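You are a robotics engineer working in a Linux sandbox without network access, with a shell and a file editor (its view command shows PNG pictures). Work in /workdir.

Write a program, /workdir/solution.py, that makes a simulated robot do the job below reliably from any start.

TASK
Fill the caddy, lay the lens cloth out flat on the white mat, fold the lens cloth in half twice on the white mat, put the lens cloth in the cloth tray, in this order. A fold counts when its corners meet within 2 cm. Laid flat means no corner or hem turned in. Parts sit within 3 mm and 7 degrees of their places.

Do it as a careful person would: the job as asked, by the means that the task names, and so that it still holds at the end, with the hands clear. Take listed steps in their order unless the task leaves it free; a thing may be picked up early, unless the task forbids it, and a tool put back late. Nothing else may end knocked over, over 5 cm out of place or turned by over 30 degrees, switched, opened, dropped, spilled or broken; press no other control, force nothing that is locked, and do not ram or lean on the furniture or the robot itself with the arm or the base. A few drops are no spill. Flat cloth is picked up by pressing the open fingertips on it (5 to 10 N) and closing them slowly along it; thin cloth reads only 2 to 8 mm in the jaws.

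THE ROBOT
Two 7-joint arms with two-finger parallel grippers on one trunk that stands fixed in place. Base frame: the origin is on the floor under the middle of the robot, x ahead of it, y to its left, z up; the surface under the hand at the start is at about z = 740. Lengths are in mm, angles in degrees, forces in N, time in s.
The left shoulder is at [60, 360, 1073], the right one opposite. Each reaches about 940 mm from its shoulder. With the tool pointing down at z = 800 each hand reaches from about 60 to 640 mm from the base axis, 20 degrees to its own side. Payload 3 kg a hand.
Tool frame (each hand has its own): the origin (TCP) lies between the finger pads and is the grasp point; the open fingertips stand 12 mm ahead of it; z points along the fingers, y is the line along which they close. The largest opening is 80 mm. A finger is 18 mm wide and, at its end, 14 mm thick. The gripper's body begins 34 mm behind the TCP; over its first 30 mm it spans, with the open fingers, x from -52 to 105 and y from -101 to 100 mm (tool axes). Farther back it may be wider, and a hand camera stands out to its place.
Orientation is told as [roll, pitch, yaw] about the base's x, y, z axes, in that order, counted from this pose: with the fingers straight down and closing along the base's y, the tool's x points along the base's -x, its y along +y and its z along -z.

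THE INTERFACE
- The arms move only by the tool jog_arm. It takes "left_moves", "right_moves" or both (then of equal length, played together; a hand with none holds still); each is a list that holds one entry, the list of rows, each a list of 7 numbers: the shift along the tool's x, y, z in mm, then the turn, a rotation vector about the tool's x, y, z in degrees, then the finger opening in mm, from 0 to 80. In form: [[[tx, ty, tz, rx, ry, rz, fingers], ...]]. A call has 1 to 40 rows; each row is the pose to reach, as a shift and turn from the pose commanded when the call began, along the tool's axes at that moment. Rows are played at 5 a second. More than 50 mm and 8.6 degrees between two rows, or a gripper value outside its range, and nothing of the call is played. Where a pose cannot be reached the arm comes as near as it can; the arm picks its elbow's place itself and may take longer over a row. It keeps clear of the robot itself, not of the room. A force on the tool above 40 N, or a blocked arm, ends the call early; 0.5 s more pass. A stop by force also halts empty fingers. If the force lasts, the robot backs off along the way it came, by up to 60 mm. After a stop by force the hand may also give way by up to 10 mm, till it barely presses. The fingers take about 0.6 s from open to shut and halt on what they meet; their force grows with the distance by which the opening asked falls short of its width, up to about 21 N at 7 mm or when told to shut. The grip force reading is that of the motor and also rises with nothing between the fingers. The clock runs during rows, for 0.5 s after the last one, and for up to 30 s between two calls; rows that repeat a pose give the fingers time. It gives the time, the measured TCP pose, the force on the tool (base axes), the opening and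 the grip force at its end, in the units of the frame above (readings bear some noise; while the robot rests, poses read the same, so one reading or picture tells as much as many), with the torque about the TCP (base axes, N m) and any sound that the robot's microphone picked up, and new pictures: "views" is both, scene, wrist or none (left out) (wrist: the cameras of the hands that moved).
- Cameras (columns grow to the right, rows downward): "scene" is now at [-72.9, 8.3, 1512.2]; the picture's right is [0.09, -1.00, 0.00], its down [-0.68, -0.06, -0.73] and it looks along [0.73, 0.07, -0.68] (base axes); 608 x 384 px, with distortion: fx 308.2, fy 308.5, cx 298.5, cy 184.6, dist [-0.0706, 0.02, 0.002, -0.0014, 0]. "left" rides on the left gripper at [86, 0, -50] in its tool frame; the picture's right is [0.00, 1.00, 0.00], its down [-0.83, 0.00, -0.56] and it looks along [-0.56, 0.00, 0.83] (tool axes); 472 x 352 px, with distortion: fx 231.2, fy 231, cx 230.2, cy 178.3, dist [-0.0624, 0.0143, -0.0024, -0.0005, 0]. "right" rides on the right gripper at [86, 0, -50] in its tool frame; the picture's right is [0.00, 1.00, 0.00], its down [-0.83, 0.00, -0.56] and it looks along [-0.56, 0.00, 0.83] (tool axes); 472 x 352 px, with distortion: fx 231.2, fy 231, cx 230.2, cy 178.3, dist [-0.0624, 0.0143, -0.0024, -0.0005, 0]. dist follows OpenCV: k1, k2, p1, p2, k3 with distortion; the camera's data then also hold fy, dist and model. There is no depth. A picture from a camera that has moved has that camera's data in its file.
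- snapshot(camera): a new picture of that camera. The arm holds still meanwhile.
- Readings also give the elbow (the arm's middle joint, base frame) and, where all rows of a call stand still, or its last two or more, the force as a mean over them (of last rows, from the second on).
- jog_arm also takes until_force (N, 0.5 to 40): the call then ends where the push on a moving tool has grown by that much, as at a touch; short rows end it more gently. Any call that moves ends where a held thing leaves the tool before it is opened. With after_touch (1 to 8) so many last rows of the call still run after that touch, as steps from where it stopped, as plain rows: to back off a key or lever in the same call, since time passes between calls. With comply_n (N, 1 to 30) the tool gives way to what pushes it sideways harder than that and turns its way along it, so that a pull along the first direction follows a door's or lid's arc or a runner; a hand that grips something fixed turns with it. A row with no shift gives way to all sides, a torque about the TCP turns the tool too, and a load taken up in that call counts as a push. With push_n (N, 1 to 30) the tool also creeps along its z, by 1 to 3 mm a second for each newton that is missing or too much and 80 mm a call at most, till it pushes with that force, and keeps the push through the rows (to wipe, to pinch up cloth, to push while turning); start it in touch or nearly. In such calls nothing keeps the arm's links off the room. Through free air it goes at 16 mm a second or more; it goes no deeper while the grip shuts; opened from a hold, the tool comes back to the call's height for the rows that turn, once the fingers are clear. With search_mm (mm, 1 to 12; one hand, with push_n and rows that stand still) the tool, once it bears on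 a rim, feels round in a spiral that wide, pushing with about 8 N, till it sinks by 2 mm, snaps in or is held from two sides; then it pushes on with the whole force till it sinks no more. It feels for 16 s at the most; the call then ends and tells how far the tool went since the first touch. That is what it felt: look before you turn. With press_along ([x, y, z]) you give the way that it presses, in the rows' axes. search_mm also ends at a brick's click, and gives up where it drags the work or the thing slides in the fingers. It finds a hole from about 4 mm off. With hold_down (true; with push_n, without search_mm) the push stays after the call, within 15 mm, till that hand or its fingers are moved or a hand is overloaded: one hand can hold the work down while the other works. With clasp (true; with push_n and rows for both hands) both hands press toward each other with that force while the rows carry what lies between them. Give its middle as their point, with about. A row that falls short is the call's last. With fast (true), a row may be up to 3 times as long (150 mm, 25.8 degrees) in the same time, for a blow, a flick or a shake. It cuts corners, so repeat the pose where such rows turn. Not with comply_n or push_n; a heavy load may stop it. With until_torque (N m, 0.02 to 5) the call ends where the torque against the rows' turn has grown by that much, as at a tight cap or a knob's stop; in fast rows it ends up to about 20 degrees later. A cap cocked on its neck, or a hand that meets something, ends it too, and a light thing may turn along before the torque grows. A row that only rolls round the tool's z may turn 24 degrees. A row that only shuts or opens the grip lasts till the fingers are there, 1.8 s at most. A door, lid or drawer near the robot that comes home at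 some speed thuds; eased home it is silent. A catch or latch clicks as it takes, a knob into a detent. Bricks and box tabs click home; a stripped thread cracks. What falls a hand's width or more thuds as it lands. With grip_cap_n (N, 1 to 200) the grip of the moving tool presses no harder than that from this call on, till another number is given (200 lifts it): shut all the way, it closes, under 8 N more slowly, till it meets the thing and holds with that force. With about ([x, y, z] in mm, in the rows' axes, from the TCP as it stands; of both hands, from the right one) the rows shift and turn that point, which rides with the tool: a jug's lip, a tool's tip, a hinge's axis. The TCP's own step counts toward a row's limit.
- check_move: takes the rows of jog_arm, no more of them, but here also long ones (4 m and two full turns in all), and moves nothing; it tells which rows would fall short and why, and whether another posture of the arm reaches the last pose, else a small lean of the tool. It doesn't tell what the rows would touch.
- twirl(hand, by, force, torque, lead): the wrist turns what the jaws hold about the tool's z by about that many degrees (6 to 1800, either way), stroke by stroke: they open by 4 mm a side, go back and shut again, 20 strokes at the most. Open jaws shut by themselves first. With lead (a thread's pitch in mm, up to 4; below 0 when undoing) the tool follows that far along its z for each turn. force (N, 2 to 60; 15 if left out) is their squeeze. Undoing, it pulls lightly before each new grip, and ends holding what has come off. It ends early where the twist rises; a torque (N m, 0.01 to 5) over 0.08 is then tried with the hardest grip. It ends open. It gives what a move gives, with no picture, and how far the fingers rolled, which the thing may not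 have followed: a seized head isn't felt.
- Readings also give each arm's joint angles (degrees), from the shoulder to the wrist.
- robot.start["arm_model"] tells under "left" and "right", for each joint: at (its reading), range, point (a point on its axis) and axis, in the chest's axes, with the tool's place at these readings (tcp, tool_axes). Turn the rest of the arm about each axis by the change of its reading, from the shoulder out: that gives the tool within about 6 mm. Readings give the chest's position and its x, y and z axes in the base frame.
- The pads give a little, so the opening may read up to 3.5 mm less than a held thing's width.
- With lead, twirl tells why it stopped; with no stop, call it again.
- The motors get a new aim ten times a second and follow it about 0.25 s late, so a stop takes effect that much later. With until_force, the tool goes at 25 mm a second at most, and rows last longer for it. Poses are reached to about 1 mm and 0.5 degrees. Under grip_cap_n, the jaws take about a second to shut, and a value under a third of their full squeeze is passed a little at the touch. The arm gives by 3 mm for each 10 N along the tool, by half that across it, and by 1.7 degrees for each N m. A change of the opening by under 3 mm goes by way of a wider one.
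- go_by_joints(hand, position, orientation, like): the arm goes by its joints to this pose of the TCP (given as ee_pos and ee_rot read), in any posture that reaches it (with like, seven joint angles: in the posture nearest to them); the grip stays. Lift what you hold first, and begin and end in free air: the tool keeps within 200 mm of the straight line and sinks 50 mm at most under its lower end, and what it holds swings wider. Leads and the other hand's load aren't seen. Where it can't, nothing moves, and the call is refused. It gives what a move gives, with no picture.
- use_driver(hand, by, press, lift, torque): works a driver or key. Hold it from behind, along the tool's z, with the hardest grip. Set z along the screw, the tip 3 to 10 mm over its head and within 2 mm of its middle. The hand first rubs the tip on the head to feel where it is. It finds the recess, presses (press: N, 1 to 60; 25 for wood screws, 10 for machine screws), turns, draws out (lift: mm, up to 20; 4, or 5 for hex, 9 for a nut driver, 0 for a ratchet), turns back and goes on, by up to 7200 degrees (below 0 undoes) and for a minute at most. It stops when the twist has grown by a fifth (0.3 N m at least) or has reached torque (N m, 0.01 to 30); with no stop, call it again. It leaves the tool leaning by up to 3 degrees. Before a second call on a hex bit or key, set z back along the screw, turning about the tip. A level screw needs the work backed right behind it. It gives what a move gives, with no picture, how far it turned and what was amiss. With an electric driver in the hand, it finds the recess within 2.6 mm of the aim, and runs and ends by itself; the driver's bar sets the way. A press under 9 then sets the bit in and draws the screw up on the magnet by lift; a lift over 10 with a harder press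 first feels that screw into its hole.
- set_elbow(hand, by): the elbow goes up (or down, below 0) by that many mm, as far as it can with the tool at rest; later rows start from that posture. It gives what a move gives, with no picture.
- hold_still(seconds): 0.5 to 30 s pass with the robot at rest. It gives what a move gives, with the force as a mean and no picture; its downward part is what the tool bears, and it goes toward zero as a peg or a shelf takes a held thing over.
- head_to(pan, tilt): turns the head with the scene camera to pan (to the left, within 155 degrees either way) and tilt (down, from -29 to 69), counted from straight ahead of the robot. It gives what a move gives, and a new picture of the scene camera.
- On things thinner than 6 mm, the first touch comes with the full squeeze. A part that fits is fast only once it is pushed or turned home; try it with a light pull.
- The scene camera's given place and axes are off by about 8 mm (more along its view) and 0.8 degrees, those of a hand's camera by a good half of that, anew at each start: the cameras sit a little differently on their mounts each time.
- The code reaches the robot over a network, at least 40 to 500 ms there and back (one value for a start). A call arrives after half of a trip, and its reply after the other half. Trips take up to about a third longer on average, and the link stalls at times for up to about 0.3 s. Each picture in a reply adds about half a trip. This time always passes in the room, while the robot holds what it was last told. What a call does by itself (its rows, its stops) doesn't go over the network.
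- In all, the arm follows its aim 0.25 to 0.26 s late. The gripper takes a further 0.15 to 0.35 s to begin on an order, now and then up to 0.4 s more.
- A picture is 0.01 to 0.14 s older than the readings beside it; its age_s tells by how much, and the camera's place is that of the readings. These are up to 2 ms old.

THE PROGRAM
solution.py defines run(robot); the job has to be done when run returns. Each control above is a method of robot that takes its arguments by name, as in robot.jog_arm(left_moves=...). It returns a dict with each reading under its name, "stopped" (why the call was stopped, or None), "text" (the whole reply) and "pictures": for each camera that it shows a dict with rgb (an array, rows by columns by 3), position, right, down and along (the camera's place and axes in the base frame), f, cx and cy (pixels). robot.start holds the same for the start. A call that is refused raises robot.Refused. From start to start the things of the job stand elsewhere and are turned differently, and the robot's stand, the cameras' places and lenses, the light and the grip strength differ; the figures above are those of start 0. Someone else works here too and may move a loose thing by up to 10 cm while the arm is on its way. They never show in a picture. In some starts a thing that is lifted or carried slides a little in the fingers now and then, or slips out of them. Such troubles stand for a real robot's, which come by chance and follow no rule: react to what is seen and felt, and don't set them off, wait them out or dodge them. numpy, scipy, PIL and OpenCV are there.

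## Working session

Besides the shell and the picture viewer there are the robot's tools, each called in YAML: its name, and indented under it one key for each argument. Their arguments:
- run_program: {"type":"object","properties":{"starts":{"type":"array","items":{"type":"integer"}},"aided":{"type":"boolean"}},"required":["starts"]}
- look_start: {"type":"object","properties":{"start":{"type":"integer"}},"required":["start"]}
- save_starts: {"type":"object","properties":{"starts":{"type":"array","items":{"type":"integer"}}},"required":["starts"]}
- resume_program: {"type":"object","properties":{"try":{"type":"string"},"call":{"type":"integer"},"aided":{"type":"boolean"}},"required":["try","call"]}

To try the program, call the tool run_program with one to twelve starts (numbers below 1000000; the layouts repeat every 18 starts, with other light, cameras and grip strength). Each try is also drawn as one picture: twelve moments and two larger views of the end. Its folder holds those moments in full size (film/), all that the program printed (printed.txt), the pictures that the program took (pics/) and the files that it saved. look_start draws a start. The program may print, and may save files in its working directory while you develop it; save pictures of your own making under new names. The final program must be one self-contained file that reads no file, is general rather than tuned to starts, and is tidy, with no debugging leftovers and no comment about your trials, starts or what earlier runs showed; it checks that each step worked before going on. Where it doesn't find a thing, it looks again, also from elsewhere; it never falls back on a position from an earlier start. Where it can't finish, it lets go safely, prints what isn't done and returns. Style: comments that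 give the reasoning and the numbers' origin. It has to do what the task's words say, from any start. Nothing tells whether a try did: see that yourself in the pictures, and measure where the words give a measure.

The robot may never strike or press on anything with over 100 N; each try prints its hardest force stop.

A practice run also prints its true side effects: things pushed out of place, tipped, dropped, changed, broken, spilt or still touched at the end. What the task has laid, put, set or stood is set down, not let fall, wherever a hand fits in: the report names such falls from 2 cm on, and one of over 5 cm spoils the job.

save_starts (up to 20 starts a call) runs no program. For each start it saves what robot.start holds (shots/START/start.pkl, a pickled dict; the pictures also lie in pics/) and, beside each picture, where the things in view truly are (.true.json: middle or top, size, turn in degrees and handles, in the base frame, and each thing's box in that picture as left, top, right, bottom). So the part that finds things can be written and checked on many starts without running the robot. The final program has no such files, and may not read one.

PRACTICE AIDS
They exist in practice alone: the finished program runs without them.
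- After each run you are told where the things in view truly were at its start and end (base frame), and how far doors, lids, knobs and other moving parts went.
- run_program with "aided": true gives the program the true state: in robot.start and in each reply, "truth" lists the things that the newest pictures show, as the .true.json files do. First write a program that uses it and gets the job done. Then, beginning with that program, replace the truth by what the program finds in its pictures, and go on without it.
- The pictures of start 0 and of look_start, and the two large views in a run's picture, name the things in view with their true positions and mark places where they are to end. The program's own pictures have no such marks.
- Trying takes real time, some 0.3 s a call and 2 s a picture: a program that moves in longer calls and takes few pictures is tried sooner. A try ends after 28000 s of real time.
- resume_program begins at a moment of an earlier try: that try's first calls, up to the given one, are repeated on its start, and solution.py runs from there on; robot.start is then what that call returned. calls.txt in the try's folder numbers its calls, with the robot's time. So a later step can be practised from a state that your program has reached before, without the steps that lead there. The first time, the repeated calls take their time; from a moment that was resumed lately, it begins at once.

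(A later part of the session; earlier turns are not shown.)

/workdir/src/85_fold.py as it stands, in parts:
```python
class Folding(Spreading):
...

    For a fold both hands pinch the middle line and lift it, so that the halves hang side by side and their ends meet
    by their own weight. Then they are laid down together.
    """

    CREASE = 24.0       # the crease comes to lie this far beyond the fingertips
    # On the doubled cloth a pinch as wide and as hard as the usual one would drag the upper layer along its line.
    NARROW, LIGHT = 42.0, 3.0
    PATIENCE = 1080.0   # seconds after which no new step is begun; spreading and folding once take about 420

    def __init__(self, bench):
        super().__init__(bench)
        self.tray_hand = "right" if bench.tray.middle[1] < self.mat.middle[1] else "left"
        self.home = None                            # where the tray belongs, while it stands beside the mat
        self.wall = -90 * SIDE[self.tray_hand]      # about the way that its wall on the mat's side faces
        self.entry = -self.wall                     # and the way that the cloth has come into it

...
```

run_program:
  starts: [100,101,102,103,104,105,106,107,108,109]

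```text
start 100: the program ran to its end; ended at 601 s after 272 calls; force stops 0; side effects: none; picture: runs/101_start100/film.png
truly, at the start (base frame, mm): air blower middle [677.0, 337.0, 794.0], turned 39.0 degrees; fluid bottle middle [718.0, 195.0, 784.0], turned 62.0 degrees; swab tube middle [607.0, 350.0, 780.0], turned -153.0 degrees; dust brush middle [572.0, 298.0, 773.0], turned -77.0 degrees; tissue pack middle [614.0, 490.0, 770.0], turned 123.0 degrees; lens cloth middle [613.0, -196.0, 759.0], its own corners [[692.0, -184.0, 741.0], [680.0, -259.0, 755.0], [554.0, -280.0, 741.0], [623.0, -133.0, 743.0]], 25% lying open; white mat top [740.0, 100.0, 742.0], turned -90.0 degrees; clean tray top [924.0, -215.0, 744.0], turned -79.0 degrees; cloth tray middle [924.0, -215.0, 750.0], turned -79.0 degrees
truly, at the end (base frame, mm): air blower middle [808.0, 508.0, 802.0], turned 39.0 degrees; fluid bottle middle [808.0, 453.0, 790.0], turned 79.0 degrees; swab tube middle [807.0, 407.0, 788.0], turned -153.0 degrees; dust brush middle [808.0, 363.0, 781.0], turned -77.0 degrees; tissue pack middle [808.0, 321.0, 778.0], turned -179.0 degrees; lens cloth middle [936.0, -210.0, 751.0], its own corners [[861.0, -144.0, 745.0], [861.0, -143.0, 747.0], [871.0, -150.0, 747.0], [873.0, -173.0, 744.0]], 27% lying open; white mat top [740.0, 100.0, 742.0], turned -90.0 degrees; clean tray top [926.0, -213.0, 744.0], turned -79.0 degrees

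start 101: the program ran to its end; ended at 1146 s after 459 calls; force stops 0; side effects: none; picture: runs/101_start101/film.png
truly, at the start (base frame, mm): air blower middle [642.0, 416.0, 794.0], turned 53.0 degrees; fluid bottle middle [591.0, 342.0, 782.0], turned 121.0 degrees; swab tube middle [702.0, 335.0, 780.0], turned 30.0 degrees; dust brush middle [684.0, 212.0, 775.0], turned 6.0 degrees; tissue pack middle [630.0, 522.0, 770.0], turned -159.0 degrees; lens cloth middle [574.0, -183.0, 750.0], its own corners [[676.0, -210.0, 741.0], [626.0, -267.0, 745.0], [528.0, -226.0, 691.0], [565.0, -137.0, 743.0]], 32% lying open; white mat top [740.0, 100.0, 742.0], turned -90.0 degrees; clean tray top [909.0, -223.0, 744.0], turned -103.0 degrees; cloth tray middle [909.0, -223.0, 750.0], turned -103.0 degrees
truly, at the end (base frame, mm): air blower middle [810.0, 507.0, 802.0], turned 52.0 degrees; fluid bottle middle [810.0, 452.0, 790.0], turned 121.0 degrees; swab tube middle [811.0, 406.0, 788.0], turned 30.0 degrees; dust brush middle [810.0, 363.0, 781.0], turned 6.0 degrees; tissue pack middle [810.0, 320.0, 778.0], turned -180.0 degrees; lens cloth middle [658.0, 76.0, 747.0], its own corners [[715.0, 139.0, 752.0], [692.0, 121.0, 744.0], [731.0, 138.0, 743.0], [727.0, 139.0, 757.0]], 26% lying open; white mat top [740.0, 100.0, 742.0], turned -90.0 degrees; clean tray top [910.0, -223.0, 744.0], turned -103.0 degrees
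Not done: laying out, folding and stowing the lens cloth (the cloth would not lie as it should).

start 102: the program ran to its end; ended at 880 s after 354 calls; force stops 0; side effects: none; picture: runs/101_start102/film.png
truly, at the start (base frame, mm): air blower middle [698.0, 240.0, 796.0], turned 89.0 degrees; fluid bottle middle [718.0, 556.0, 782.0], turned 122.0 degrees; swab tube middle [598.0, 321.0, 780.0], turned -161.0 degrees; dust brush middle [661.0, 500.0, 773.0], turned 132.0 degrees; tissue pack middle [638.0, 395.0, 770.0], turned 136.0 degrees; lens cloth middle [592.0, -195.0, 758.0], its own corners [[662.0, -225.0, 741.0], [593.0, -281.0, 752.0], [543.0, -256.0, 741.0], [636.0, -142.0, 741.0]], 22% lying open; white mat top [740.0, 100.0, 742.0], turned -90.0 degrees; clean tray top [893.0, -227.0, 744.0], turned -73.0 degrees; caddy middle [810.0, 415.0, 752.0], turned -90.0 degrees; cloth tray middle [893.0, -227.0, 750.0], turned -73.0 degrees
truly, at the end (base frame, mm): air blower middle [808.0, 508.0, 802.0], turned 89.0 degrees; fluid bottle middle [808.0, 453.0, 790.0], turned -118.0 degrees; swab tube middle [808.0, 407.0, 788.0], turned -161.0 degrees; dust brush middle [808.0, 364.0, 781.0], turned 147.0 degrees; tissue pack middle [809.0, 321.0, 778.0], turned -180.0 degrees; lens cloth middle [899.0, -233.0, 749.0], its own corners [[819.0, -208.0, 748.0], [815.0, -205.0, 745.0], [815.0, -198.0, 753.0], [810.0, -199.0, 745.0]], 26% lying open; white mat top [740.0, 100.0, 742.0], turned -90.0 degrees; clean tray top [893.0, -225.0, 744.0], turned -73.0 degrees

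start 103: the program ran to its end; ended at 1093 s after 445 calls; force stops 0; side effects: none; picture: runs/101_start103/film.png
truly, at the start (base frame, mm): air blower middle [583.0, 677.0, 794.0], turned -127.0 degrees; fluid bottle middle [741.0, 503.0, 782.0], turned -174.0 degrees; swab tube middle [674.0, 491.0, 780.0], turned -142.0 degrees; dust brush middle [605.0, 539.0, 773.0], turned -141.0 degrees; tissue pack middle [674.0, 548.0, 770.0], turned -6.0 degrees; lens cloth middle [558.0, -72.0, 748.0], its own corners [[652.0, -91.0, 741.0], [598.0, -146.0, 740.0], [528.0, -136.0, 692.0], [517.0, 63.0, 727.0]], 30% lying open; white mat top [740.0, 250.0, 742.0], turned -90.0 degrees; clean tray top [836.0, -68.0, 744.0], turned -88.0 degrees; cloth tray middle [836.0, -68.0, 750.0], turned -88.0 degrees
truly, at the end (base frame, mm): air blower middle [810.0, 658.0, 802.0], turned -128.0 degrees; fluid bottle middle [810.0, 604.0, 790.0], turned 35.0 degrees; swab tube middle [810.0, 557.0, 788.0], turned -142.0 degrees; dust brush middle [810.0, 513.0, 781.0], turned -125.0 degrees; tissue pack middle [810.0, 471.0, 778.0], turned 0.0 degrees; lens cloth middle [661.0, 233.0, 744.0], its own corners [[723.0, 94.0, 748.0], [725.0, 99.0, 747.0], [724.0, 373.0, 743.0], [718.0, 366.0, 744.0]], 53% lying open; white mat top [740.0, 250.0, 742.0], turned -90.0 degrees; clean tray top [834.0, -73.0, 744.0], turned -88.0 degrees
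Not done: laying out, folding and stowing the lens cloth (the cloth would not lie as it should).

start 104: the program ran to its end; ended at 654 s after 267 calls; force stops 0; side effects: none; picture: runs/101_start104/film.png
truly, at the start (base frame, mm): air blower middle [608.0, 350.0, 796.0], turned -59.0 degrees; fluid bottle middle [608.0, 483.0, 782.0], turned -17.0 degrees; swab tube middle [623.0, 623.0, 780.0], turned 135.0 degrees; dust brush middle [702.0, 423.0, 773.0], turned -38.0 degrees; tissue pack middle [728.0, 514.0, 770.0], turned 2.0 degrees; lens cloth middle [612.0, -78.0, 759.0], its own corners [[701.0, -104.0, 741.0], [644.0, -161.0, 741.0], [555.0, -154.0, 741.0], [650.0, -49.0, 771.0]], 26% lying open; white mat top [740.0, 200.0, 742.0], turned -90.0 degrees; clean tray top [925.0, -114.0, 744.0], turned -64.0 degrees; caddy middle [810.0, 515.0, 752.0], turned -90.0 degrees
truly, at the end (base frame, mm): air blower middle [810.0, 607.0, 802.0], turned -60.0 degrees; fluid bottle middle [810.0, 552.0, 790.0], turned -3.0 degrees; swab tube middle [810.0, 505.0, 788.0], turned 135.0 degrees; dust brush middle [808.0, 463.0, 781.0], turned -37.0 degrees; tissue pack middle [809.0, 420.0, 778.0], turned 0.0 degrees; lens cloth middle [926.0, -125.0, 750.0], its own corners [[838.0, -115.0, 745.0], [831.0, -111.0, 746.0], [835.0, -108.0, 747.0], [839.0, -110.0, 745.0]], 26% lying open; white mat top [740.0, 200.0, 742.0], turned -90.0 degrees; clean tray top [924.0, -112.0, 744.0], turned -65.0 degrees

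start 105: the program ran to its end; ended at 1091 s after 493 calls; force stops 0; side effects: none; picture: runs/101_start105/film.png
truly, at the start (base frame, mm): air blower middle [630.0, 455.0, 794.0], turned 77.0 degrees; fluid bottle middle [603.0, 318.0, 782.0], turned -36.0 degrees; swab tube middle [547.0, 317.0, 780.0], turned -40.0 degrees; dust brush middle [731.0, 546.0, 773.0], turned 77.0 degrees; tissue pack middle [639.0, 193.0, 772.0], turned 1.0 degrees; lens cloth middle [619.0, -207.0, 765.0], its own corners [[698.0, -192.0, 741.0], [678.0, -273.0, 752.0], [564.0, -265.0, 741.0], [623.0, -115.0, 741.0]], 22% lying open; white mat top [740.0, 100.0, 742.0], turned -90.0 degrees; clean tray top [854.0, -208.0, 744.0], turned -87.0 degrees
truly, at the end (base frame, mm): air blower middle [808.0, 508.0, 802.0], turned 77.0 degrees; fluid bottle middle [808.0, 454.0, 790.0], turned -171.0 degrees; swab tube middle [807.0, 407.0, 788.0], turned -39.0 degrees; dust brush middle [808.0, 363.0, 781.0], turned 50.0 degrees; tissue pack middle [808.0, 321.0, 778.0], turned 1.0 degrees; lens cloth middle [749.0, 74.0, 746.0], its own corners [[633.0, -69.0, 752.0], [805.0, -47.0, 751.0], [811.0, 222.0, 743.0], [614.0, 191.0, 743.0]], 80% lying open; white mat top [740.0, 100.0, 742.0], turned -90.0 degrees; clean tray top [853.0, -209.0, 744.0], turned -87.0 degrees
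Not done: laying out, folding and stowing the lens cloth (the cloth would not lie as it should).

start 106: the program ran to its end; ended at 699 s after 282 calls; force stops 0; side effects: none; picture: runs/101_start106/film.png
truly, at the start (base frame, mm): air blower middle [692.0, 411.0, 794.0], turned -64.0 degrees; fluid bottle middle [668.0, 549.0, 782.0], turned -121.0 degrees; swab tube middle [655.0, 301.0, 780.0], turned 85.0 degrees; dust brush middle [741.0, 160.0, 775.0], turned 176.0 degrees; tissue pack middle [695.0, 341.0, 770.0], turned -177.0 degrees; lens cloth middle [609.0, -225.0, 757.0], its own corners [[692.0, -250.0, 741.0], [596.0, -316.0, 752.0], [563.0, -292.0, 741.0], [581.0, -95.0, 764.0]], 33% lying open; white mat top [740.0, 100.0, 742.0], turned -90.0 degrees; clean tray top [851.0, -208.0, 744.0], turned -90.0 degrees; caddy middle [810.0, 415.0, 752.0], turned -90.0 degrees
truly, at the end (base frame, mm): air blower middle [810.0, 507.0, 802.0], turned -64.0 degrees; fluid bottle middle [809.0, 452.0, 790.0], turned -121.0 degrees; swab tube middle [810.0, 406.0, 788.0], turned 87.0 degrees; dust brush middle [809.0, 363.0, 781.0], turned 176.0 degrees; tissue pack middle [809.0, 320.0, 778.0], turned -180.0 degrees; lens cloth middle [853.0, -220.0, 749.0], its own corners [[783.0, -159.0, 749.0], [780.0, -160.0, 750.0], [783.0, -168.0, 749.0], [786.0, -161.0, 748.0]], 26% lying open; white mat top [740.0, 100.0, 742.0], turned -90.0 degrees; clean tray top [849.0, -208.0, 744.0], turned -90.0 degrees

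start 107: the program ran to its end; ended at 607 s after 294 calls; force stops 0; side effects: none; picture: runs/101_start107/film.png
truly, at the start (base frame, mm): air blower middle [682.0, 495.0, 794.0], turned -118.0 degrees; fluid bottle middle [676.0, 635.0, 782.0], turned -168.0 degrees; swab tube middle [599.0, 662.0, 780.0], turned 167.0 degrees; dust brush middle [684.0, 409.0, 773.0], turned -141.0 degrees; tissue pack middle [731.0, 347.0, 772.0], turned -32.0 degrees; lens cloth middle [597.0, -124.0, 755.0], its own corners [[684.0, -75.0, 745.0], [677.0, -165.0, 741.0], [561.0, -179.0, 741.0], [513.0, -46.0, 703.0]], 30% lying open; white mat top [740.0, 200.0, 742.0], turned -90.0 degrees; clean tray top [866.0, -139.0, 744.0], turned -68.0 degrees
truly, at the end (base frame, mm): air blower middle [809.0, 607.0, 802.0], turned -118.0 degrees; fluid bottle middle [808.0, 552.0, 790.0], turned -170.0 degrees; swab tube middle [809.0, 505.0, 788.0], turned 168.0 degrees; dust brush middle [809.0, 462.0, 781.0], turned -141.0 degrees; tissue pack middle [809.0, 420.0, 778.0], turned 1.0 degrees; lens cloth middle [871.0, -136.0, 750.0], its own corners [[784.0, -98.0, 749.0], [786.0, -106.0, 749.0], [790.0, -103.0, 749.0], [787.0, -97.0, 748.0]], 25% lying open; white mat top [740.0, 200.0, 742.0], turned -90.0 degrees; clean tray top [865.0, -137.0, 744.0], turned -68.0 degrees

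start 108: the program ran to its end; ended at 1241 s after 579 calls; force stops 0; side effects: none; picture: runs/101_start108/film.png
truly, at the start (base frame, mm): air blower middle [728.0, 377.0, 794.0], turned 11.0 degrees; fluid bottle middle [697.0, 539.0, 782.0], turned 88.0 degrees; swab tube middle [704.0, 437.0, 780.0], turned -103.0 degrees; dust brush middle [677.0, 316.0, 773.0], turned 123.0 degrees; tissue pack middle [609.0, 508.0, 770.0], turned -55.0 degrees; lens cloth middle [636.0, -218.0, 760.0], its own corners [[706.0, -206.0, 741.0], [669.0, -293.0, 753.0], [651.0, -304.0, 744.0], [641.0, -154.0, 741.0]], 22% lying open; white mat top [740.0, 100.0, 742.0], turned -90.0 degrees; clean tray top [850.0, -239.0, 744.0], turned -83.0 degrees; cloth tray middle [850.0, -239.0, 750.0], turned -83.0 degrees
truly, at the end (base frame, mm): air blower middle [808.0, 509.0, 802.0], turned 11.0 degrees; fluid bottle middle [809.0, 455.0, 790.0], turned -107.0 degrees; swab tube middle [810.0, 407.0, 788.0], turned -87.0 degrees; dust brush middle [809.0, 365.0, 781.0], turned 123.0 degrees; tissue pack middle [810.0, 322.0, 778.0], turned 1.0 degrees; lens cloth middle [635.0, 115.0, 745.0], its own corners [[717.0, 289.0, 747.0], [791.0, 30.0, 743.0], [550.0, -53.0, 748.0], [590.0, 195.0, 743.0]], 83% lying open; white mat top [740.0, 100.0, 742.0], turned -90.0 degrees; clean tray top [850.0, -239.0, 744.0], turned -83.0 degrees
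Not done: laying out, folding and stowing the lens cloth (the cloth would not lie as it should).

start 109: the program ran to its end; ended at 937 s after 421 calls; force stops 0; side effects: none; picture: runs/101_start109/film.png
truly, at the start (base frame, mm): air blower middle [585.0, 291.0, 794.0], turned -29.0 degrees; fluid bottle middle [756.0, 276.0, 782.0], turned 165.0 degrees; swab tube middle [618.0, 166.0, 780.0], turned 29.0 degrees; dust brush middle [587.0, 12.0, 773.0], turned -112.0 degrees; tissue pack middle [678.0, 201.0, 770.0], turned -48.0 degrees; lens cloth middle [607.0, -513.0, 756.0], its own corners [[699.0, -506.0, 741.0], [651.0, -594.0, 741.0], [576.0, -590.0, 741.0], [525.0, -395.0, 738.0]], 33% lying open; white mat top [740.0, -200.0, 742.0], turned -90.0 degrees; clean tray top [943.0, -471.0, 744.0], turned -73.0 degrees; caddy middle [810.0, 115.0, 752.0], turned -90.0 degrees
truly, at the end (base frame, mm): air blower middle [807.0, 207.0, 802.0], turned -27.0 degrees; fluid bottle middle [808.0, 152.0, 790.0], turned -75.0 degrees; swab tube middle [808.0, 106.0, 788.0], turned 29.0 degrees; dust brush middle [807.0, 63.0, 781.0], turned -111.0 degrees; tissue pack middle [808.0, 20.0, 778.0], turned 0.0 degrees; lens cloth middle [950.0, -473.0, 748.0], its own corners [[876.0, -432.0, 751.0], [871.0, -426.0, 746.0], [874.0, -417.0, 746.0], [878.0, -416.0, 745.0]], 26% lying open; white mat top [740.0, -200.0, 742.0], turned -90.0 degrees; clean tray top [942.0, -473.0, 744.0], turned -74.0 degrees
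```

```bash
cd /workdir && for s in 100 101 102 103 104 105 106 107 108 109; do d=runs/101_start$s; echo "== $s: $(cat $d/printed.txt | head -2)"; grep -i -o -E "left the tool|thud|slip[a-z]*|blocked|refused" $d/calls.txt | sort | uniq -c | tr '\n' ' '; echo; done; sed -n '200,203p' runs/101_start108/calls.txt | cut -c1-300; ls runs/101_start108 | head; python3 - <<'EOF'
from PIL import Image
ims=[Image.open(f'runs/101_start{s}/film.png').convert('RGB') for s in (105,108)]
print([i.size for i in ims])
W=sum(i.width for i in ims);H=max(i.height for i in ims)
m=Image.new('RGB',(W,H));x=0
for i in ims: m.paste(i,(x,0)); x+=i.width
m.thumbnail((2000,1400)); m.save('tmp/last.png')
EOF
```

```text
== 100: 

== 101: Not done: laying out, folding and stowing the lens cloth (the cloth would not lie as it should).

== 102: 

== 103: Not done: laying out, folding and stowing the lens cloth (the cloth would not lie as it should).

== 104: 

== 105: Not done: laying out, folding and stowing the lens cloth (the cloth would not lie as it should).

== 106: 

== 107: 

== 108: Not done: laying out, folding and stowing the lens cloth (the cloth would not lie as it should).

== 109: 

200 429.5 s jog_arm
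201 433.1 s jog_arm
202 435.6 s jog_arm
203 437.2 s jog_arm
calls.txt
film
film.png
pics
printed.txt
solution.py
[(1280, 1000), (1280, 1000)]
```

View /workdir/tmp/last.png

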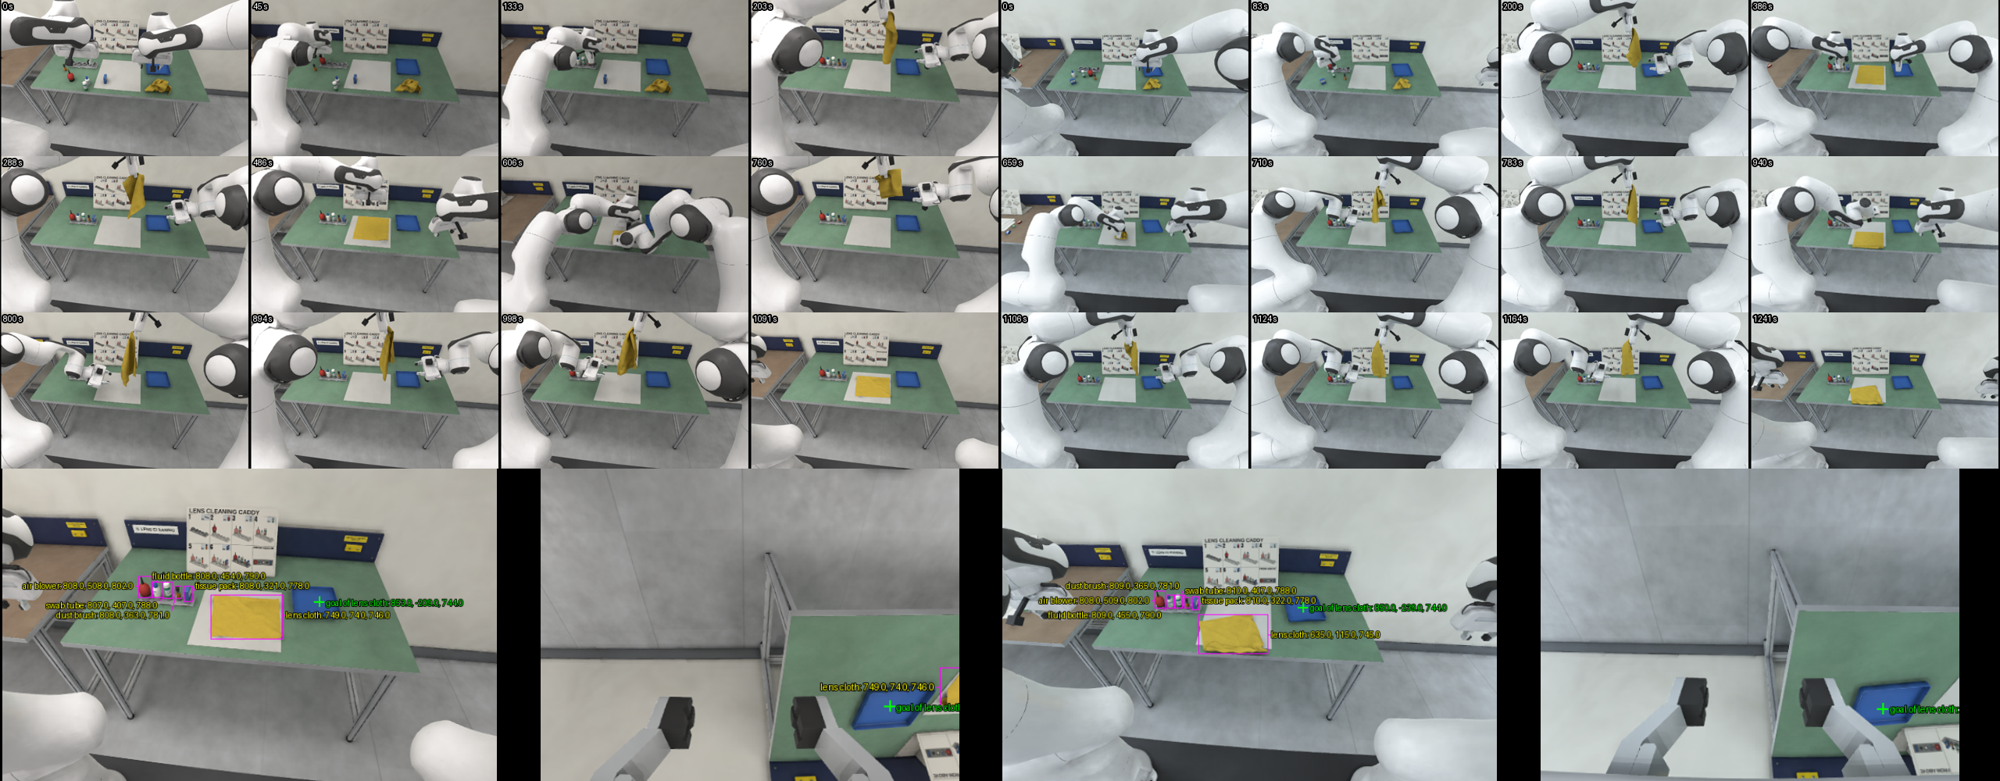

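View /workdir/runs/101_start100/film.png

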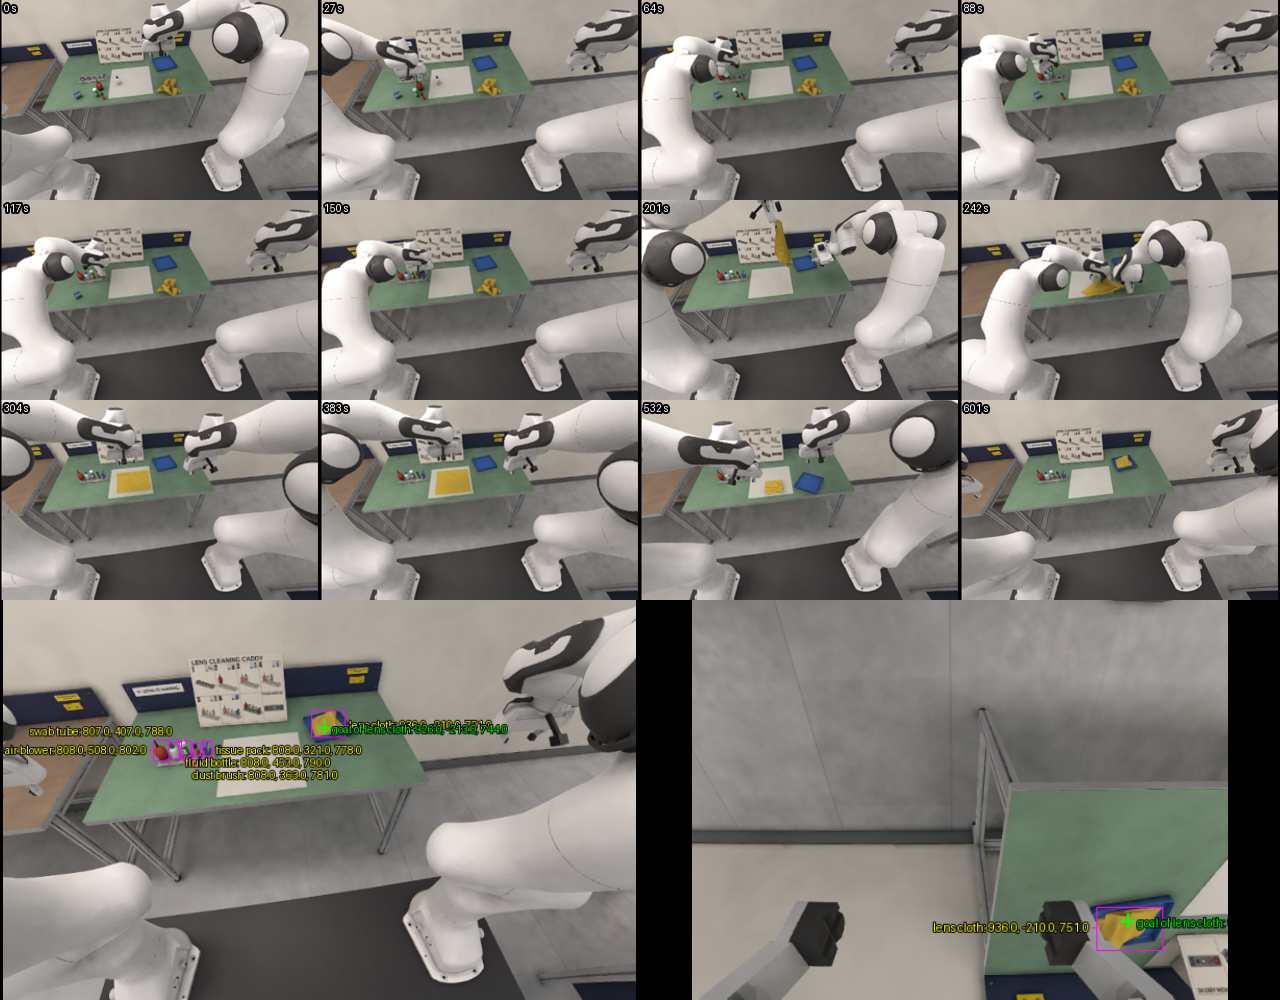

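```bash
cd /workdir && sed -i 's/PATIENCE = 1080.0   #/PATIENCE = 3600.0   #/' src/85_fold.py && cat src/*.py > solution.py && diff runs/101_start100/solution.py solution.py; python3 -c "
ns={}; exec(compile(open('solution.py').read(),'s','exec'),ns); print(ns['Folding'].PATIENCE, callable(ns['run']))"
```

```text
2085c2085
<     PATIENCE = 1080.0   # seconds after which no new step is begun; spreading and folding once take about 420
---
>     PATIENCE = 3600.0   # seconds after which no new step is begun; spreading and folding once take about 420
3600.0 True
```

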